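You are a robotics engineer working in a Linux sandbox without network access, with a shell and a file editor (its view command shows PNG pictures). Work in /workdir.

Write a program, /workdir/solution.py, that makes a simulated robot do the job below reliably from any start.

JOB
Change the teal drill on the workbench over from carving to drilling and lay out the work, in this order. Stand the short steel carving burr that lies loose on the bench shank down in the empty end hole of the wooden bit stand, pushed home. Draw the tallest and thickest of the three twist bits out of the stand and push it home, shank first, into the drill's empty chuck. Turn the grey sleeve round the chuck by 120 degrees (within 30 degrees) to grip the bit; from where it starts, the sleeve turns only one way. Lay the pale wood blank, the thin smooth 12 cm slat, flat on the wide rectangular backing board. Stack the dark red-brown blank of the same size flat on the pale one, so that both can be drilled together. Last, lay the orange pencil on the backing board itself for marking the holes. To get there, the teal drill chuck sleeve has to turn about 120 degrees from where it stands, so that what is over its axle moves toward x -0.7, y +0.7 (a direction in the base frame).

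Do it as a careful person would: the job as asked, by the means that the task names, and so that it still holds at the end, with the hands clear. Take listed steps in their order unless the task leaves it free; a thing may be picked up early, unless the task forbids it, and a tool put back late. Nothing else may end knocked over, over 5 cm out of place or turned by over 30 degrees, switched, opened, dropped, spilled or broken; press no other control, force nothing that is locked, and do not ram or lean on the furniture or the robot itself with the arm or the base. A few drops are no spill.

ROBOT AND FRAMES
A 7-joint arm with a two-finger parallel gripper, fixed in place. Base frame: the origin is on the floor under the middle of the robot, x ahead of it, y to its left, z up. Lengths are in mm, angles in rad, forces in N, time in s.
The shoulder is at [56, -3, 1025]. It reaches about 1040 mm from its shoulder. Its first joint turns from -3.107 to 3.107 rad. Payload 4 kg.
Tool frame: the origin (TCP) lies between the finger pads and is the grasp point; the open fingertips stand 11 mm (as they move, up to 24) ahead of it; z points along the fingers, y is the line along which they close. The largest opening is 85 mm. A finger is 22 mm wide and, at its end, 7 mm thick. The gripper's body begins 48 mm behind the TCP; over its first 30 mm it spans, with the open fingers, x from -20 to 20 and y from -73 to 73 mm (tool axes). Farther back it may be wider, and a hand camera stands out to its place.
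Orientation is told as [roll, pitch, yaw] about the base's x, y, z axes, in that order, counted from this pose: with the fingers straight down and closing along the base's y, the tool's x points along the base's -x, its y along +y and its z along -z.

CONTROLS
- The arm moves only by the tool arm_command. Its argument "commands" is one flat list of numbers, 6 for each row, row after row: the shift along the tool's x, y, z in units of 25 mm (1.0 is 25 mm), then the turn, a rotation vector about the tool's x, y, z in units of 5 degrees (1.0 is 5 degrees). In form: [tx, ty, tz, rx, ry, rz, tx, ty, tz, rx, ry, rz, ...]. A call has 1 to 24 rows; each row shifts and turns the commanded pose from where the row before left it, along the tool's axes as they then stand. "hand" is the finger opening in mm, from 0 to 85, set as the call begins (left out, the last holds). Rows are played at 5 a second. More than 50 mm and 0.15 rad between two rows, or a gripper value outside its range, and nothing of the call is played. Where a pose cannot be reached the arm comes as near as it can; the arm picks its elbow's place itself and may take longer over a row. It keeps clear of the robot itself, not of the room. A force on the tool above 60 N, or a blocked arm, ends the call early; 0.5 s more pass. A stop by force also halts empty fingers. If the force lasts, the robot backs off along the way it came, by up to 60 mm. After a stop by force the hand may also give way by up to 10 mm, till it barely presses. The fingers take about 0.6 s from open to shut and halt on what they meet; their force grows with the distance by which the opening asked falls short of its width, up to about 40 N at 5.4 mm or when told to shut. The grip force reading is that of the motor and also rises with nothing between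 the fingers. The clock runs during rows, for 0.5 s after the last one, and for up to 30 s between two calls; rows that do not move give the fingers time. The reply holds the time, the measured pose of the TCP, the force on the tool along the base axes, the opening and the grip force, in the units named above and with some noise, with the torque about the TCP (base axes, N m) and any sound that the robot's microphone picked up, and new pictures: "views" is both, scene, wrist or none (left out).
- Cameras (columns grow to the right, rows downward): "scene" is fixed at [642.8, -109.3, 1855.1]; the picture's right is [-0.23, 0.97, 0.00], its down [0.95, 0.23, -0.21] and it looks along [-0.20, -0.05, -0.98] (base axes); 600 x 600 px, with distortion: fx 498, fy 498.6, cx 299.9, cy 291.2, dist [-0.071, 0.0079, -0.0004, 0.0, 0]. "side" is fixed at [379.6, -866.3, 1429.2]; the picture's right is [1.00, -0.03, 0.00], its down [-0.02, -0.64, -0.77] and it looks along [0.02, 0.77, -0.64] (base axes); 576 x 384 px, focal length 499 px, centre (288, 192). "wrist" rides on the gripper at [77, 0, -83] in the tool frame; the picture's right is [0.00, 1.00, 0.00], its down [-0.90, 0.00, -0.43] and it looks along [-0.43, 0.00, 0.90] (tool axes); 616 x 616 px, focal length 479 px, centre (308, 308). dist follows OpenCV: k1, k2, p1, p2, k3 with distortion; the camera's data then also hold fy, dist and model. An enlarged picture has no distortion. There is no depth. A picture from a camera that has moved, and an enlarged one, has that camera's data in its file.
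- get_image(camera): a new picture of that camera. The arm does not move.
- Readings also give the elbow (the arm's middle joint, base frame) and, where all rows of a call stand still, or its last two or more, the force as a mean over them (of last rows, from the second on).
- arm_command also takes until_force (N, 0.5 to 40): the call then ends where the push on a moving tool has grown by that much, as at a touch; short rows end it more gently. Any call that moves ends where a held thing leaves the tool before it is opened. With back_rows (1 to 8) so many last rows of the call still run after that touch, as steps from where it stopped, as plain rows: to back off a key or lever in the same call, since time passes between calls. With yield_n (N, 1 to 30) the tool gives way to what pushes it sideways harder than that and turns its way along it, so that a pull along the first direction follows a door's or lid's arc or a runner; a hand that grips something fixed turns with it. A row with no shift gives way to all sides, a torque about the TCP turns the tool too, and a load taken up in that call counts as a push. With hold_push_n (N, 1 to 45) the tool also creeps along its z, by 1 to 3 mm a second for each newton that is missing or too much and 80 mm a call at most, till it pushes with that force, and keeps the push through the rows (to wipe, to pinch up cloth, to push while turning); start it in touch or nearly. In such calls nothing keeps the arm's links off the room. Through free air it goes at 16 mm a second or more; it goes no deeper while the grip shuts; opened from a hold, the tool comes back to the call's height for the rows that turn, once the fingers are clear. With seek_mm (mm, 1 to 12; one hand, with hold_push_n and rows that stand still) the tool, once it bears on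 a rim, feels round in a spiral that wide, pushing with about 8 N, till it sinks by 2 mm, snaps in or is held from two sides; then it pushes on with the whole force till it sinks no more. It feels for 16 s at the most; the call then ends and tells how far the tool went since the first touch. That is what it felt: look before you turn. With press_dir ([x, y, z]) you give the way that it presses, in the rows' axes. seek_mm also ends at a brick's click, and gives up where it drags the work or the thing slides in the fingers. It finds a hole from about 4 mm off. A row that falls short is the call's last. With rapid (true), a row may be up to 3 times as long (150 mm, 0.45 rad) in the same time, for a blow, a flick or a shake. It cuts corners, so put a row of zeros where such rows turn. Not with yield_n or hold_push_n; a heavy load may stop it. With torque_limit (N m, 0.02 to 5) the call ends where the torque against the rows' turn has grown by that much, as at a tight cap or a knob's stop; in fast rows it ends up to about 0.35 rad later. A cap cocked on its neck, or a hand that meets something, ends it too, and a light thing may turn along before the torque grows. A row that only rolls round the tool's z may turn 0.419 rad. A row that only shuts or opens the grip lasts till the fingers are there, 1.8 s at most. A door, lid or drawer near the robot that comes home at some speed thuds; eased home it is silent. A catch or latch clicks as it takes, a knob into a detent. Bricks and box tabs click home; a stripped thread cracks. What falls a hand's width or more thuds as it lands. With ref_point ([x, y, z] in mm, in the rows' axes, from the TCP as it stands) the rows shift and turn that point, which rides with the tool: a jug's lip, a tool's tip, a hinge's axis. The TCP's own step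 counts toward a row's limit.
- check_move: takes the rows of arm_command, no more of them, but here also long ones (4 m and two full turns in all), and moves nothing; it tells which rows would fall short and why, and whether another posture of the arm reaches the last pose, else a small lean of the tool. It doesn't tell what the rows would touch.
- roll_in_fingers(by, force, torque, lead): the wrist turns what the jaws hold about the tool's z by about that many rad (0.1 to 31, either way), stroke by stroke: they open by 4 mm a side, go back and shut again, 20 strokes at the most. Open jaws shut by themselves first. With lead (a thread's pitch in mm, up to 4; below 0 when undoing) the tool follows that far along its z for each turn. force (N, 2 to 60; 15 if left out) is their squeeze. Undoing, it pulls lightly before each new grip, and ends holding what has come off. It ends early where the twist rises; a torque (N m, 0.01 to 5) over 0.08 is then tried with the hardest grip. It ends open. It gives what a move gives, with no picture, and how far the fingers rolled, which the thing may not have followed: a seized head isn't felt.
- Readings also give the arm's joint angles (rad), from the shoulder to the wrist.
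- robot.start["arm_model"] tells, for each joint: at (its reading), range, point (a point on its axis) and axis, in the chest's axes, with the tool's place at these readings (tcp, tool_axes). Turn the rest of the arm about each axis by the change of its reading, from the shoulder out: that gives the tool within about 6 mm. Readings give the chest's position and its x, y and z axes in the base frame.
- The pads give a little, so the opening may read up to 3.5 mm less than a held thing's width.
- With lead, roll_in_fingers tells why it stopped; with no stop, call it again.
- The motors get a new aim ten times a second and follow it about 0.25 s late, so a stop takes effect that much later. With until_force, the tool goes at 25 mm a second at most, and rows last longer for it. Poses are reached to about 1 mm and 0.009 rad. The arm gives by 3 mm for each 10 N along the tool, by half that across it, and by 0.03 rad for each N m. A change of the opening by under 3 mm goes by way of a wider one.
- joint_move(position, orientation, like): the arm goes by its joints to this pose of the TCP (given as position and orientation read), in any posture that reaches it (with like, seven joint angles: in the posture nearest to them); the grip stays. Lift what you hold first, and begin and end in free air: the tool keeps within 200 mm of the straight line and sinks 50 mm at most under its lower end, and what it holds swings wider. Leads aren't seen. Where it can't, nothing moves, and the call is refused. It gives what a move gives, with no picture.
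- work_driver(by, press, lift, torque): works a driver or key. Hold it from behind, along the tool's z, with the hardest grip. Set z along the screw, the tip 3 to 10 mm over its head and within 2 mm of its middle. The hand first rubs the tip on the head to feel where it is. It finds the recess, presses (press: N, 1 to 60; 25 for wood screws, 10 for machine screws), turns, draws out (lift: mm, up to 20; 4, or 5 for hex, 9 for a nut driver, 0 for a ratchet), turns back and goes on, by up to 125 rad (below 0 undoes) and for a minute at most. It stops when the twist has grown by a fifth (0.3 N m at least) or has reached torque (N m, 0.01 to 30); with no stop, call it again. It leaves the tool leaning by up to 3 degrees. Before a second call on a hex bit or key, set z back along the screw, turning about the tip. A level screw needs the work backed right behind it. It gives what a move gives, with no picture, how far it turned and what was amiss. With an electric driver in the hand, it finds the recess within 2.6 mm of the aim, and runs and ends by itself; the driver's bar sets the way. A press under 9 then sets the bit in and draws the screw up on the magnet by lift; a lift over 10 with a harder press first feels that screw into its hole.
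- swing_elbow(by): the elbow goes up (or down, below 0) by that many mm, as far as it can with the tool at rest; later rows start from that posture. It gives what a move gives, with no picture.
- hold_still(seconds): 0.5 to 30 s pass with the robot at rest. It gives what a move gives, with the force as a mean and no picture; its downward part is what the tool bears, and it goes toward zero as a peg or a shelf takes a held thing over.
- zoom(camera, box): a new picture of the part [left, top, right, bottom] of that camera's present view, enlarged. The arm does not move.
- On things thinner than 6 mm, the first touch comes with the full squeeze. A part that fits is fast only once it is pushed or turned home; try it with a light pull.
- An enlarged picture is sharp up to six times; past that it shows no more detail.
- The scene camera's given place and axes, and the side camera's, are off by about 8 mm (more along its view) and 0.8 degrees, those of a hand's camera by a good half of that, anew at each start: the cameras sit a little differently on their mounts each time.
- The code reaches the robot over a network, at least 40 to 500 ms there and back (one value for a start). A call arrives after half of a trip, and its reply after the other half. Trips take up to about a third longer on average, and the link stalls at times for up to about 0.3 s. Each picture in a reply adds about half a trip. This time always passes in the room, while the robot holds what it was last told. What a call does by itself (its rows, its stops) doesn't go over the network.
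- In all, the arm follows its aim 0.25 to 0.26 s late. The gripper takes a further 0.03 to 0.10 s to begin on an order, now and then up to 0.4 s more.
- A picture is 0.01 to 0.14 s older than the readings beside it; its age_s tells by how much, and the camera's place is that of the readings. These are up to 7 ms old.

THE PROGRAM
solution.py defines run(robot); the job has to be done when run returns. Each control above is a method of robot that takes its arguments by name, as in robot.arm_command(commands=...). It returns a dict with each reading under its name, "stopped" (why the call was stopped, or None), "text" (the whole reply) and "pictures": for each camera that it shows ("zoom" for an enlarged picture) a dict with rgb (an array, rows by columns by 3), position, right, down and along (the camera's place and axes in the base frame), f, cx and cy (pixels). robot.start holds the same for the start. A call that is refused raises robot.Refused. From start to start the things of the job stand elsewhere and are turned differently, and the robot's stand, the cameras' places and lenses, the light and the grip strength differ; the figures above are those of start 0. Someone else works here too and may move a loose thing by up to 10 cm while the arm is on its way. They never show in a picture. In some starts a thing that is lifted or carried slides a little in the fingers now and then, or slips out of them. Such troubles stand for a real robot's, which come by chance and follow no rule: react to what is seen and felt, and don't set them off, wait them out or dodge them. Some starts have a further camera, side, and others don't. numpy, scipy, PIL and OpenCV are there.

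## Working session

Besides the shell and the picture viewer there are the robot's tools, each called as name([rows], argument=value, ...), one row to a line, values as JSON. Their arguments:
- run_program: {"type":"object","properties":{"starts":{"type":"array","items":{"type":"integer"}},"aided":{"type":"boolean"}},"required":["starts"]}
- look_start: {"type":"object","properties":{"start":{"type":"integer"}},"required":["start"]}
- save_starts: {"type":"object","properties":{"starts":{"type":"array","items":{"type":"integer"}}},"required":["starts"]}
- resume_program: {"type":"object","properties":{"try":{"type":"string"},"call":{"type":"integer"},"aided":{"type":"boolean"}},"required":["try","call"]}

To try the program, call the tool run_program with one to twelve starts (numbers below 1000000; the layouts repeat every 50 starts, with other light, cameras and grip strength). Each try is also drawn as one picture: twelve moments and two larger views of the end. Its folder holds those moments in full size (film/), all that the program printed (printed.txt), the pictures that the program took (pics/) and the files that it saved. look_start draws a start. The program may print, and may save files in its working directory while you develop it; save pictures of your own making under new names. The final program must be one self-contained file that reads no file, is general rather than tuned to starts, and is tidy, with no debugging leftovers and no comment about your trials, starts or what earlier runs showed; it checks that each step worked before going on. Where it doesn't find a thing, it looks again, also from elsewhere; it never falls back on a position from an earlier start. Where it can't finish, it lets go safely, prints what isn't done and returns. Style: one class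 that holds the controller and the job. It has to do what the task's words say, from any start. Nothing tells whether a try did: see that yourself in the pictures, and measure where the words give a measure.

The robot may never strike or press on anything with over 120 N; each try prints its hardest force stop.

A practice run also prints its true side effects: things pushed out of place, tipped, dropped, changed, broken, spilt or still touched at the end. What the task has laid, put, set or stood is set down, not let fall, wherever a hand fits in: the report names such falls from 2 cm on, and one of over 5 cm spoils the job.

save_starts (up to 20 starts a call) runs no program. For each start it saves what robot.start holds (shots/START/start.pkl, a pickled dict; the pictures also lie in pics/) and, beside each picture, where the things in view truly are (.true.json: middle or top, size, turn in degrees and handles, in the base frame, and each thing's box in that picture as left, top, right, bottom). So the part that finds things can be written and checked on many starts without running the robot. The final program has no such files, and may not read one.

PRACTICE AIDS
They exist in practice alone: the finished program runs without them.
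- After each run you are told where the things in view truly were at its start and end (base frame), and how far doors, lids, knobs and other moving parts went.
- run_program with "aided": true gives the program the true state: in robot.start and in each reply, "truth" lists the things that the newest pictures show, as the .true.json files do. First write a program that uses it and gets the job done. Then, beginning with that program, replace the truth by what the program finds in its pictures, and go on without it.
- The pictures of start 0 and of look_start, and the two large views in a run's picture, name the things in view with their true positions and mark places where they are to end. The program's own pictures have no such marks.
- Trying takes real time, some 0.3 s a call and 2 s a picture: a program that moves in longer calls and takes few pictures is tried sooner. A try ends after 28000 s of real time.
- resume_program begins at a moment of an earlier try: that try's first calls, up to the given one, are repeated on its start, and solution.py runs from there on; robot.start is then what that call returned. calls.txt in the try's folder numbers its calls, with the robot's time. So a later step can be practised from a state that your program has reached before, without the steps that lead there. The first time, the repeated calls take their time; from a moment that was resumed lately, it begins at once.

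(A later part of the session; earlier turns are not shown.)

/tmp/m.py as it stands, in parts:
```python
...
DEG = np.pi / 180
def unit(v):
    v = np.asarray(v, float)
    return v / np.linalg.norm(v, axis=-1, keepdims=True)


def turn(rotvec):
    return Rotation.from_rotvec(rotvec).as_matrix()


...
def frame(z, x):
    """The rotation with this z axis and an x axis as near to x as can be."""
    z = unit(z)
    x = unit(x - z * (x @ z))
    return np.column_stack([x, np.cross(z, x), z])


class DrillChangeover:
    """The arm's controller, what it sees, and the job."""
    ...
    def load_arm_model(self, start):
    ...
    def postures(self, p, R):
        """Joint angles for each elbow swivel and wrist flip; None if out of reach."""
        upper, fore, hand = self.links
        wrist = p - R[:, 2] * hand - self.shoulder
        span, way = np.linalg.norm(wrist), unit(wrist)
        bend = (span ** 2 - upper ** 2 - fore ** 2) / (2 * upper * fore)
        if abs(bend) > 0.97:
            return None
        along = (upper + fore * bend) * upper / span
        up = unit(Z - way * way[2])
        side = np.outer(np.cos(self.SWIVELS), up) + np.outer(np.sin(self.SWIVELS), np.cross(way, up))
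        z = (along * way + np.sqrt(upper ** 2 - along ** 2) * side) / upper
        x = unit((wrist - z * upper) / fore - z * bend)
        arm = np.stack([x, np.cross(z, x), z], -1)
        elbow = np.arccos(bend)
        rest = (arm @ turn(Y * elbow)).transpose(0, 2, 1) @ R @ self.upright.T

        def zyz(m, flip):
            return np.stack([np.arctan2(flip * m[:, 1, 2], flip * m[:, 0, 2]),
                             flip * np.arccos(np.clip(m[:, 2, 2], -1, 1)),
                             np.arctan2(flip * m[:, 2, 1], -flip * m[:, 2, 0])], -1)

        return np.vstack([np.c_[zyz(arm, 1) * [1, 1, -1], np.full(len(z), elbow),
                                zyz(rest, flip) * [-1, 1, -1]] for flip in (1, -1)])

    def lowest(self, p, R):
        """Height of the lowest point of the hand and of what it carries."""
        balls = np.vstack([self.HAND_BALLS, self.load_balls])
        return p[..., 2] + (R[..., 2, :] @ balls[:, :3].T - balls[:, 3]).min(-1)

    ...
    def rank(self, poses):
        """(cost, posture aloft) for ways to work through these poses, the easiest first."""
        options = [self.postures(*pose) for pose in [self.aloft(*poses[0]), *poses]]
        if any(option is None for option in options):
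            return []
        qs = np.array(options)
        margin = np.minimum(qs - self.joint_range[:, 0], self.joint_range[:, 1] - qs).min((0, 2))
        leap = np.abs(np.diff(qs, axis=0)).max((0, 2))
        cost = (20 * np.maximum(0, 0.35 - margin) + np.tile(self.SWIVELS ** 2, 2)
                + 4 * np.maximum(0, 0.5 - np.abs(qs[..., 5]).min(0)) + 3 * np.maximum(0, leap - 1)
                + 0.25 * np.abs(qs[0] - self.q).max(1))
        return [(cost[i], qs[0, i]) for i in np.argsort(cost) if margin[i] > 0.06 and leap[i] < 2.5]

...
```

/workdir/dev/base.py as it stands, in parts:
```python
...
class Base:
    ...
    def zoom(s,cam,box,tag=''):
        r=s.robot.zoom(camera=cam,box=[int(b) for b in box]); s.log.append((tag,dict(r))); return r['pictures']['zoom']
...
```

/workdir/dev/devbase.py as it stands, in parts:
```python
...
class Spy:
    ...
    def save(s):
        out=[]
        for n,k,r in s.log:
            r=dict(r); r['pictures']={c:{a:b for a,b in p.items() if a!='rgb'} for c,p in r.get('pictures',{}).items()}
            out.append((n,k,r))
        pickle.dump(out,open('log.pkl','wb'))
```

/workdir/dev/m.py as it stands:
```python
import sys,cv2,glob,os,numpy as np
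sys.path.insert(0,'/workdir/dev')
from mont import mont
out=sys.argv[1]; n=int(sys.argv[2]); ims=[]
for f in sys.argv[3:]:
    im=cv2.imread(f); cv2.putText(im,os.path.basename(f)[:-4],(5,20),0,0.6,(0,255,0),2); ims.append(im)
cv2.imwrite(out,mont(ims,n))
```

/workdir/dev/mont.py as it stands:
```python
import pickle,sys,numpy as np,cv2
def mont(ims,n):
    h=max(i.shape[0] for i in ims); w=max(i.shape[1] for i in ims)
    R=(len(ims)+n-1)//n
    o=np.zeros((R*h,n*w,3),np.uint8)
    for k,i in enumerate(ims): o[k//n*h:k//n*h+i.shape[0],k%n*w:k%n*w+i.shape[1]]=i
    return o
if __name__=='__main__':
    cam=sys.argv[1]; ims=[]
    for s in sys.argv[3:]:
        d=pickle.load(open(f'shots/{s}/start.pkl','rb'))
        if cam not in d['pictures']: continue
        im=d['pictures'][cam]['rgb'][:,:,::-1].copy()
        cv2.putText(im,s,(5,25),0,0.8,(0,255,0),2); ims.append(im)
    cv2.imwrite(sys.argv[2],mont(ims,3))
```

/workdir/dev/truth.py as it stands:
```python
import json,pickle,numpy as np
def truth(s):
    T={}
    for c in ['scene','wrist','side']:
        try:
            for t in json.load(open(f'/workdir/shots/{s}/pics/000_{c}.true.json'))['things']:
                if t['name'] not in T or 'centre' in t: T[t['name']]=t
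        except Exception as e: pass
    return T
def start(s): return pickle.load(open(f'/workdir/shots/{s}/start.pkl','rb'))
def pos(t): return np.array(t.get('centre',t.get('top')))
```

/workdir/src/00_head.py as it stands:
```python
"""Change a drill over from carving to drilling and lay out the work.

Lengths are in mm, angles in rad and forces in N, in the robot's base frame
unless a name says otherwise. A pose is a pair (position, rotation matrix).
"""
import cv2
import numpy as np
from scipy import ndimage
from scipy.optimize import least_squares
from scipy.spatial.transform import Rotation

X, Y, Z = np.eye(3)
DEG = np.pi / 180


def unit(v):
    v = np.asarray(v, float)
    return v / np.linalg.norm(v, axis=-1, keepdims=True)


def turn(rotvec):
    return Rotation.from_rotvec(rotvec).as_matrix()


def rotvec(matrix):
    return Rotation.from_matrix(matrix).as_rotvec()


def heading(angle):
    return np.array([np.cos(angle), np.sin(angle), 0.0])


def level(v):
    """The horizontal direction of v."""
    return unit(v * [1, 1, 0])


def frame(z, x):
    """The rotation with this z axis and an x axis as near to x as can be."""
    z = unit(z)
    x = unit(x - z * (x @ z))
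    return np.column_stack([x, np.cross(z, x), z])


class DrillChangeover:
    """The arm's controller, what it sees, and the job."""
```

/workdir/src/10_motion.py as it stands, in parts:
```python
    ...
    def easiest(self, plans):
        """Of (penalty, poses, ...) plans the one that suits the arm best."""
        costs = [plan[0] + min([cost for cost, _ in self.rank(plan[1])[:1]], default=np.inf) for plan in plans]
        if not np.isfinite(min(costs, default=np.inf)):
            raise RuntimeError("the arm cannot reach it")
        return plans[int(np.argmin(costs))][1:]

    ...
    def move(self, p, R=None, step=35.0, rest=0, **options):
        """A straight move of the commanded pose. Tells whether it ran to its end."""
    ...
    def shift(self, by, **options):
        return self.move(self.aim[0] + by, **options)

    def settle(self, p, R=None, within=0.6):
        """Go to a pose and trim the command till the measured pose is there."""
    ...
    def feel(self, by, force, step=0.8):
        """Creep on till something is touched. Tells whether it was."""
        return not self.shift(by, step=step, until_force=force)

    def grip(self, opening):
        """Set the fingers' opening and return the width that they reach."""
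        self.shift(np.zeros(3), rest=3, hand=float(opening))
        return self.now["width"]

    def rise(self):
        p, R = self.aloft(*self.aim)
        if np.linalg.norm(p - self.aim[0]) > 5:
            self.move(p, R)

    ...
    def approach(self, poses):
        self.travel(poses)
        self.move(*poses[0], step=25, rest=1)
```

```bash
cd /workdir/dev; python3 - <<'E'
import re
p='../src/10_motion.py'; t=open(p).read()
old=t[t.index("        def zyz(m, flip):"):t.index("    def lowest(")]
new='''        def zyz(m):
            return np.stack([np.arctan2(m[:, 1, 2], m[:, 0, 2]), np.arccos(np.clip(m[:, 2, 2], -1, 1)),
                             np.arctan2(m[:, 2, 1], -m[:, 2, 0])], -1)

        return np.c_[zyz(arm) * [1, 1, -1], np.full(len(z), elbow), zyz(rest) * [-1, 1, -1]]

'''
t=t.replace(old,new).replace("np.tile(self.SWIVELS ** 2, 2)","self.SWIVELS ** 2").replace("for each elbow swivel and wrist flip","for each swivel of the elbow")
open(p,'w').write(t)
E
cat ../src/00_head.py ../src/10_motion.py > /tmp/m.py; python3 - <<'E'
exec(open('/tmp/m.py').read())
from truth import *
np.set_printoptions(precision=2,suppress=True,linewidth=200)
seen=set()
for st in range(40):
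    T=truth(st); u=-unit(T['teal drill chuck sleeve']['axis']); v=np.cross(Z,u)
    h=pos(T['fourth stand hole']); c=pos(T['teal drill chuck mouth']); b=pos(T['carving burr'])
    key=tuple(np.round(h/5))
    if key in seen: continue
    seen.add(key); print('start',st,h)
    s=DrillChangeover(); s.now=start(st); s.load_arm_model(s.now); s.aim=s.p,s.R; s.bench=800.; s.load_balls=np.zeros((0,4))
    def f(poses):
        r=s.rank(poses); return f"{r[0][0]:.1f}" if r else '-'
    a=15*DEG
    R=frame(-v*np.sin(a)-Z*np.cos(a),v); print('  pick',f([(b+Z*60,R),(b+Z*22,R)]))
    out=[]
    for az in range(60,211,10):
        e=u*np.cos(az*DEG)+v*np.sin(az*DEG); R=frame(-e*np.cos(a)-Z*np.sin(a),Z)
        g=h+Z*42-R[:,2]*22
        out.append(f"{az}:{f([(g+Z*40,R),(g,R)])}")
    print('  put',*out)
    a=50*DEG; out=[]
    for az in range(60,211,10):
        e=u*np.cos(az*DEG)+v*np.sin(az*DEG); R=frame(-e*np.cos(a)-Z*np.sin(a),-Z)
        g=h+u*28+Z*80-R[:,2]*12
        out.append(f"{az}:{f([(g-R[:,2]*50,R),(g,R),(g+Z*50,R)])}")
    print('  bit',*out)
    out=[]
    for roll in (-30,-20,-10,0):
        R=turn(u*roll*DEG)@frame(-u*np.sin(a)-Z*np.cos(a),-u); g=c+u*84-R[:,2]*12
        out.append(f"{roll}:{f([(g+Z*40+u*50,R),(g+u*50,R),(g,R)])}")
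    print('  chuck',*out)
    out=[]
    for pitch in (0,15,30,45):
      for r0,r1 in ((15,-15),(0,-30)):
        R=frame(-u*np.sin(pitch*DEG)-Z*np.cos(pitch*DEG),-u)
        out.append(f"{pitch}/{r0}:"+f([(c-u*10-12*(Q:=turn(u*r*DEG)@R)[:,2],Q) for r in (r0,r1)]))
    print('  sleeve',*out)
E
```

```text
start 0 [ 402. -277.  808.]
  pick 3.8
  put 60:- 70:- 80:- 90:- 100:- 110:- 120:- 130:- 140:6.9 150:1.1 160:0.7 170:0.4 180:0.4 190:0.4 200:1.0 210:4.8
  bit 60:1.7 70:3.6 80:5.2 90:- 100:- 110:- 120:5.8 130:4.0 140:2.1 150:0.9 160:0.9 170:0.9 180:0.9 190:0.8 200:0.8 210:0.9
  chuck -30:1.7 -20:1.3 -10:1.2 0:1.2
  sleeve 0/15:5.7 0/0:1.2 15/15:3.6 15/0:1.6 30/15:1.4 30/0:2.3 45/15:1.1 45/0:1.9
start 2 [ 138. -480.  808.]
  pick 1.4
  put 60:- 70:9.1 80:- 90:- 100:- 110:- 120:- 130:8.0 140:- 150:4.7 160:1.5 170:1.3 180:1.2 190:1.3 200:1.8 210:6.4
  bit 60:0.9 70:1.1 80:2.9 90:4.3 100:4.5 110:4.1 120:3.0 130:1.4 140:0.3 150:0.3 160:0.3 170:0.3 180:0.3 190:0.3 200:0.3 210:0.5
  chuck -30:0.5 -20:0.2 -10:0.2 0:2.5
  sleeve 0/15:5.4 0/0:0.5 15/15:4.8 15/0:1.0 30/15:4.1 30/0:0.8 45/15:2.9 45/0:0.5
start 3 [ 138. -530.  808.]
  pick 0.6
  put 60:4.4 70:5.6 80:- 90:- 100:- 110:- 120:6.4 130:5.1 140:6.5 150:2.3 160:1.0 170:0.9 180:0.9 190:1.1 200:4.1 210:-
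  bit 60:0.7 70:0.7 80:0.7 90:1.4 100:1.7 110:1.2 120:0.3 130:0.3 140:0.2 150:0.2 160:0.2 170:0.2 180:0.2 190:0.1 200:0.2 210:3.2
  chuck -30:0.4 -20:0.3 -10:1.0 0:-
  sleeve 0/15:- 0/0:0.9 15/15:- 15/0:0.3 30/15:- 30/0:0.2 45/15:- 45/0:0.5
start 4 [562. 480. 808.]
  pick 1.0
  put 60:0.9 70:0.8 80:0.6 90:0.4 100:0.4 110:0.3 120:0.3 130:- 140:- 150:- 160:- 170:- 180:- 190:- 200:- 210:-
  bit 60:1.1 70:1.0 80:0.9 90:0.9 100:0.9 110:0.9 120:0.9 130:1.0 140:- 150:- 160:- 170:- 180:- 190:- 200:- 210:-
  chuck -30:1.6 -20:1.0 -10:0.9 0:0.9
  sleeve 0/15:- 0/0:- 15/15:- 15/0:- 30/15:- 30/0:- 45/15:- 45/0:-
start 5 [ 188. -480.  808.]
  pick 1.4
  put 60:3.3 70:7.7 80:- 90:- 100:- 110:- 120:- 130:- 140:7.1 150:6.2 160:1.8 170:1.2 180:1.1 190:1.1 200:1.3 210:4.0
  bit 60:0.8 70:0.8 80:1.2 90:2.8 100:3.7 110:3.7 120:3.0 130:1.7 140:0.2 150:0.2 160:0.2 170:0.2 180:0.2 190:0.2 200:0.2 210:0.2
  chuck -30:0.5 -20:0.2 -10:1.3 0:4.2
  sleeve 0/15:5.5 0/0:0.5 15/15:5.2 15/0:1.0 30/15:4.9 30/0:0.4 45/15:4.5 45/0:0.5
start 6 [ 188. -430.  808.]
  pick 4.5
  put 60:4.7 70:- 80:- 90:- 100:- 110:- 120:- 130:- 140:- 150:- 160:3.7 170:1.5 180:1.3 190:1.2 200:1.3 210:1.8
  bit 60:0.9 70:1.4 80:3.4 90:5.1 100:6.2 110:6.3 120:5.7 130:4.5 140:2.7 150:0.7 160:0.3 170:0.3 180:0.3 190:0.3 200:0.3 210:0.4
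  chuck -30:0.7 -20:0.3 -10:0.3 0:2.4
  sleeve 0/15:3.7 0/0:0.6 15/15:3.2 15/0:1.0 30/15:2.4 30/0:1.2 45/15:1.3 45/0:0.7
start 15 [ 138. -430.  808.]
  pick 4.5
  put 60:- 70:- 80:- 90:- 100:- 110:- 120:- 130:- 140:- 150:7.0 160:3.7 170:1.5 180:1.4 190:1.3 200:1.5 210:3.7
  bit 60:1.5 70:3.5 80:5.3 90:6.7 100:- 110:- 120:5.8 130:4.3 140:2.4 150:0.5 160:0.4 170:0.5 180:0.5 190:0.5 200:0.5 210:0.5
  chuck -30:0.7 -20:0.3 -10:0.3 0:0.4
  sleeve 0/15:4.2 0/0:0.7 15/15:2.7 15/0:1.1 30/15:1.1 30/0:1.7 45/15:0.4 45/0:0.9
start 21 [ 437. -312.  808.]
  pick 0.8
  put 60:- 70:- 80:- 90:- 100:- 110:- 120:- 130:7.6 140:4.9 150:1.9 160:1.4 170:1.2 180:1.2 190:1.3 200:3.5 210:-
  bit 60:0.9 70:1.8 80:3.4 90:4.4 100:4.4 110:3.7 120:2.4 130:0.6 140:0.2 150:0.2 160:0.2 170:0.3 180:0.3 190:0.3 200:0.3 210:1.4
  chuck -30:0.5 -20:0.2 -10:0.2 0:1.0
  sleeve 0/15:5.5 0/0:0.5 15/15:4.6 15/0:1.0 30/15:3.7 30/0:0.9 45/15:2.3 45/0:0.5
start 36 [530. 138. 808.]
  pick 2.2
  put 60:3.7 70:- 80:- 90:- 100:- 110:- 120:- 130:- 140:8.4 150:9.2 160:1.3 170:0.8 180:0.5 190:0.4 200:0.7 210:2.5
  bit 60:0.2 70:0.2 80:0.7 90:2.4 100:3.7 110:4.2 120:4.0 130:2.8 140:1.0 150:0.8 160:0.8 170:0.8 180:0.8 190:0.7 200:0.7 210:0.7
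  chuck -30:1.4 -20:1.1 -10:2.1 0:5.2
  sleeve 0/15:6.0 0/0:1.1 15/15:5.9 15/0:1.6 30/15:5.7 30/0:1.1 45/15:5.3 45/0:1.2
start 39 [430.  88. 808.]
  pick -
  put 60:9.5 70:- 80:- 90:- 100:- 110:- 120:- 130:- 140:- 150:6.5 160:1.9 170:0.8 180:0.6 190:0.4 200:0.4 210:0.7
  bit 60:3.1 70:5.1 80:- 90:- 100:- 110:- 120:- 130:- 140:6.6 150:4.6 160:2.5 170:0.9 180:0.8 190:0.8 200:0.8 210:0.8
  chuck -30:1.7 -20:1.5 -10:1.2 0:1.2
  sleeve 0/15:1.1 0/0:1.6 15/15:1.0 15/0:2.0 30/15:1.1 30/0:2.4 45/15:1.2 45/0:2.3
```

```bash
cd /workdir; cat > dev/e6.py <<'E'
CAM=np.array([76.6,0,-84.2]); TILT=25.5*DEG
def run(robot):
    robot=Spy(robot)
    s=DrillChangeover(); s.robot=robot; s.now=robot.start; s.load_arm_model(robot.start); s.aim=s.p,s.R; s.bench=800.; s.load_balls=np.zeros((0,4))
    try: job(s,robot)
    finally: robot.save()
def view(P,dist,az,lean=0):
    e=heading(az); R=frame(-Z*np.cos(TILT-lean)+e*np.sin(TILT-lean),e)
    along=R@[-np.sin(TILT),0,np.cos(TILT)]
    return P-along*dist-R@CAM,R
def job(s,robot):
    T={t['name']:t for t in robot.start['truth']}
    def P(n):
        for x in robot.log[::-1]:
            for t in x[2].get('truth',[]):
                if t['name']==n: T[n]=t; return np.array(t.get('centre',t.get('top')))
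    def snap(tag,name=None,box=None):
        s.shift(Z*0,rest=1,views='wrist'); print('SNAP',tag)
        if name:
            robot.truth(name); c=P(name); print('INHAND',tag,name,s.R.T@(c-s.p),T[name].get('tilt'),T[name].get('yaw'))
        if box: robot.zoom(camera='wrist',box=box)
    u=-unit(T['teal drill chuck sleeve']['axis']); v=np.cross(Z,u)
    b=P('carving burr'); h=P('fourth stand hole'); c=P('teal drill chuck mouth')
    def look(Q,dist,lean=0):
        poses,=s.easiest([(0,[view(Q,dist,az,lean)]) for az in np.arange(0,360,30)*DEG]); s.approach(poses)
    mid=h*[1,1,0]+Z*800+u*20
    az0=np.arctan2(*(mid-s.shoulder)[1::-1])
    views=[view(mid,290,az0+a*DEG,l*DEG) for a,l in ((-80,0),(-80,30),(0,25),(0,0),(80,0),(80,30))]
    s.approach(views)
    for x in views: s.move(*x,rest=1,views='wrist'); print('SNAP cal')
    look(c*[1,1,0]+Z*835,200); snap('chuck',box=[198,198,418,418])
    look(b,200); snap('burr',box=[198,198,418,418]); b=P('carving burr')
    d=-v*np.cos(np.radians(2))-u*np.sin(np.radians(2))
    plans=[]
    for a in (15,12,9,6):
        R=frame(d*np.sin(a*DEG)-Z*np.cos(a*DEG),-d); corner=b-26*d+17*d; corner[2]=800.3; p=corner-R@[11,0,24]
        plans.append(((15-a)*0.4,[(p+Z*40,R),(p,R)],a*DEG))
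    poses,a=s.easiest(plans); print('tilt',a/DEG); p,R=poses[1]
    s.approach(poses); s.grip(20); snap('preburr'); b2=P('carving burr'); print('moved',b2-b)
    s.settle(p+Z*4,within=1)
    s.feel(-Z*7,2.5)
    s.grip(0)
    end=s.R.T@(b+26*d-s.p); BB=[228,300,388,460]
    snap('gripped','carving burr',BB)
    s.shift(Z*60,step=15); snap('lifted','carving burr',BB)
    plans=[]
    for az in range(90,181,10):
        e=u*np.cos(az*DEG)+v*np.sin(az*DEG)
        R=frame(-e*np.cos(a)-Z*np.sin(a),Z); plans.append((0,[(h+Z*z-R@end,R) for z in (40,0)],az))
    poses,az=s.easiest(plans); print(az)
    s.approach(poses); p0,R=poses[1]
    snap('over','carving burr',BB)
    s.settle(p0+Z*29,within=0.8)
    s.feel(-Z*15,3)
    s.grip(16); snap('released','carving burr')
    s.shift(-level(R[:,2])*25+Z*10)
    a=50*DEG
    g=h+u*28+Z*(98-14)
    plans=[]
    for az in range(90,181,10):
        e=u*np.cos(az*DEG)+v*np.sin(az*DEG)
        R=frame(-e*np.cos(a)-Z*np.sin(a),-Z); p=g-R@[0,0,12]; plans.append((0,[(p-R[:,2]*50,R),(p,R),(p+Z*50,R)],az))
    poses,az=s.easiest(plans); print(az)
    s.approach(poses); p,R=poses[1]
    s.grip(20); snap('prebit')
    s.settle(p,within=1)
    s.grip(0); BB=[133,130,483,480]
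    snap('gripped','thick drill bit',BB)
    end=s.R.T@(h+u*28-s.p)
    s.shift(Z*45,step=6); snap('lifted','thick drill bit',BB)
    s.load_balls=np.array([[*end,5]])
    plans=[]
    for roll in (0,-10,-20,-30):
        R=turn(u*roll*DEG)@frame(-u*np.sin(a)-Z*np.cos(a),-u); p0=c-R@end
        plans.append((-roll*0.02,[(p0+u*50+Z*40,R),(p0+u*50,R),(p0,R)]))
    poses,=s.easiest(plans); p0,R=poses[2]
    s.approach(poses); snap('above','thick drill bit',BB)
    s.move(*poses[1]); snap('front','thick drill bit',BB); robot.zoom(camera='wrist',box=[258,130,368,240])
    s.settle(p0+u*40,within=0.8)
    s.feel(-u*45,3,step=1.2); snap('in','thick drill bit')
    s.grip(20); s.shift(-s.R[:,2]*30); s.load_balls=np.zeros((0,4)); snap('released','thick drill bit'); s.grip(56)
    g=P('teal drill chuck sleeve')+u*3
    plans=[]
    for pitch in (30,45,55):
        R0=frame(-u*np.sin(pitch*DEG)-Z*np.cos(pitch*DEG),-u)
        ps=[(g-12*(Q:=turn(u*r*DEG)@R0)[:,2],Q) for r in (0,-30)]
        plans.append((pitch*0.03,[(ps[0][0]+Z*50,R0)]+ps))
    poses,=s.easiest(plans); s.approach(poses); snap('presleeve')
    for k in range(4):
        s.move(*poses[1],step=10,rest=1); s.grip(0)
        if k==0: snap('sleeve0')
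        s.move(*poses[2],step=1.5,rest=1)
        if k==0: snap('sleeve1')
        s.grip(54)
    s.move(*poses[1]); s.move(*poses[0]); snap('sleeve done','thick drill bit'); robot.truth('teal drill chuck sleeve','teal drill')
    s.grip(85); s.rise()
    B=P('backing board'); B[2]=822
    look(B,330); snap('board')
    for name,z0,z1,goal in (('pale wood blank',809,831,B-u*60),('dark wood blank',809,849,B-u*60),('orange pencil',803,825,B+u*90)):
        robot.get_image(camera='scene')
        Q=P(name); e=heading(T[name]['yaw']*DEG)
        plans=[]
        for sg in (1,-1):
            for a in (0,15,30,-15,-30):
                R=turn(np.cross(Z,e)*a*DEG)@frame(-Z,e*sg); p=Q*[1,1,0]+Z*(801+np.abs(np.sin(a*DEG))*11)-R[:,2]*(24 if 'pencil' in name else 22)
                plans.append((abs(a)*0.3,[(p+Z*90,R),(p,R)]))
        poses,=s.easiest(plans); s.approach(poses); snap('pre '+name); print('moved',P(name)-Q)
        s.grip(25 if 'pencil' in name else 70)
        s.move(poses[1][0]+Z*12); s.feel(-Z*12,4,step=2); s.grip(0); snap('gripped',name)
        off=s.R.T@(Q-s.p); Rg=s.R
        s.shift(Z*60,step=15); snap('lifted',name); s.load_balls=np.array([[0,0,20,30.]])
        plans=[]
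        for sg in (1,-1):
            ang=np.arctan2(*(u*sg)[1::-1])-np.arctan2(e[1],e[0]); R=turn(Z*ang)@Rg; p=goal*[1,1,0]+Z*z1-R@off
            plans.append((0,[(p+Z*25,R),(p,R)]))
        poses,=s.easiest(plans); s.approach(poses); snap('over',name)
        s.move(poses[1][0]+Z*5); s.feel(-Z*10,3); s.grip(25 if 'pencil' in name else 65); s.shift(Z*70); snap('laid',name); s.load_balls=np.zeros((0,4))
    s.rise()
E
cat src/00_head.py src/10_motion.py dev/devbase.py dev/e6.py > solution.py
```

```text
(no output)
```

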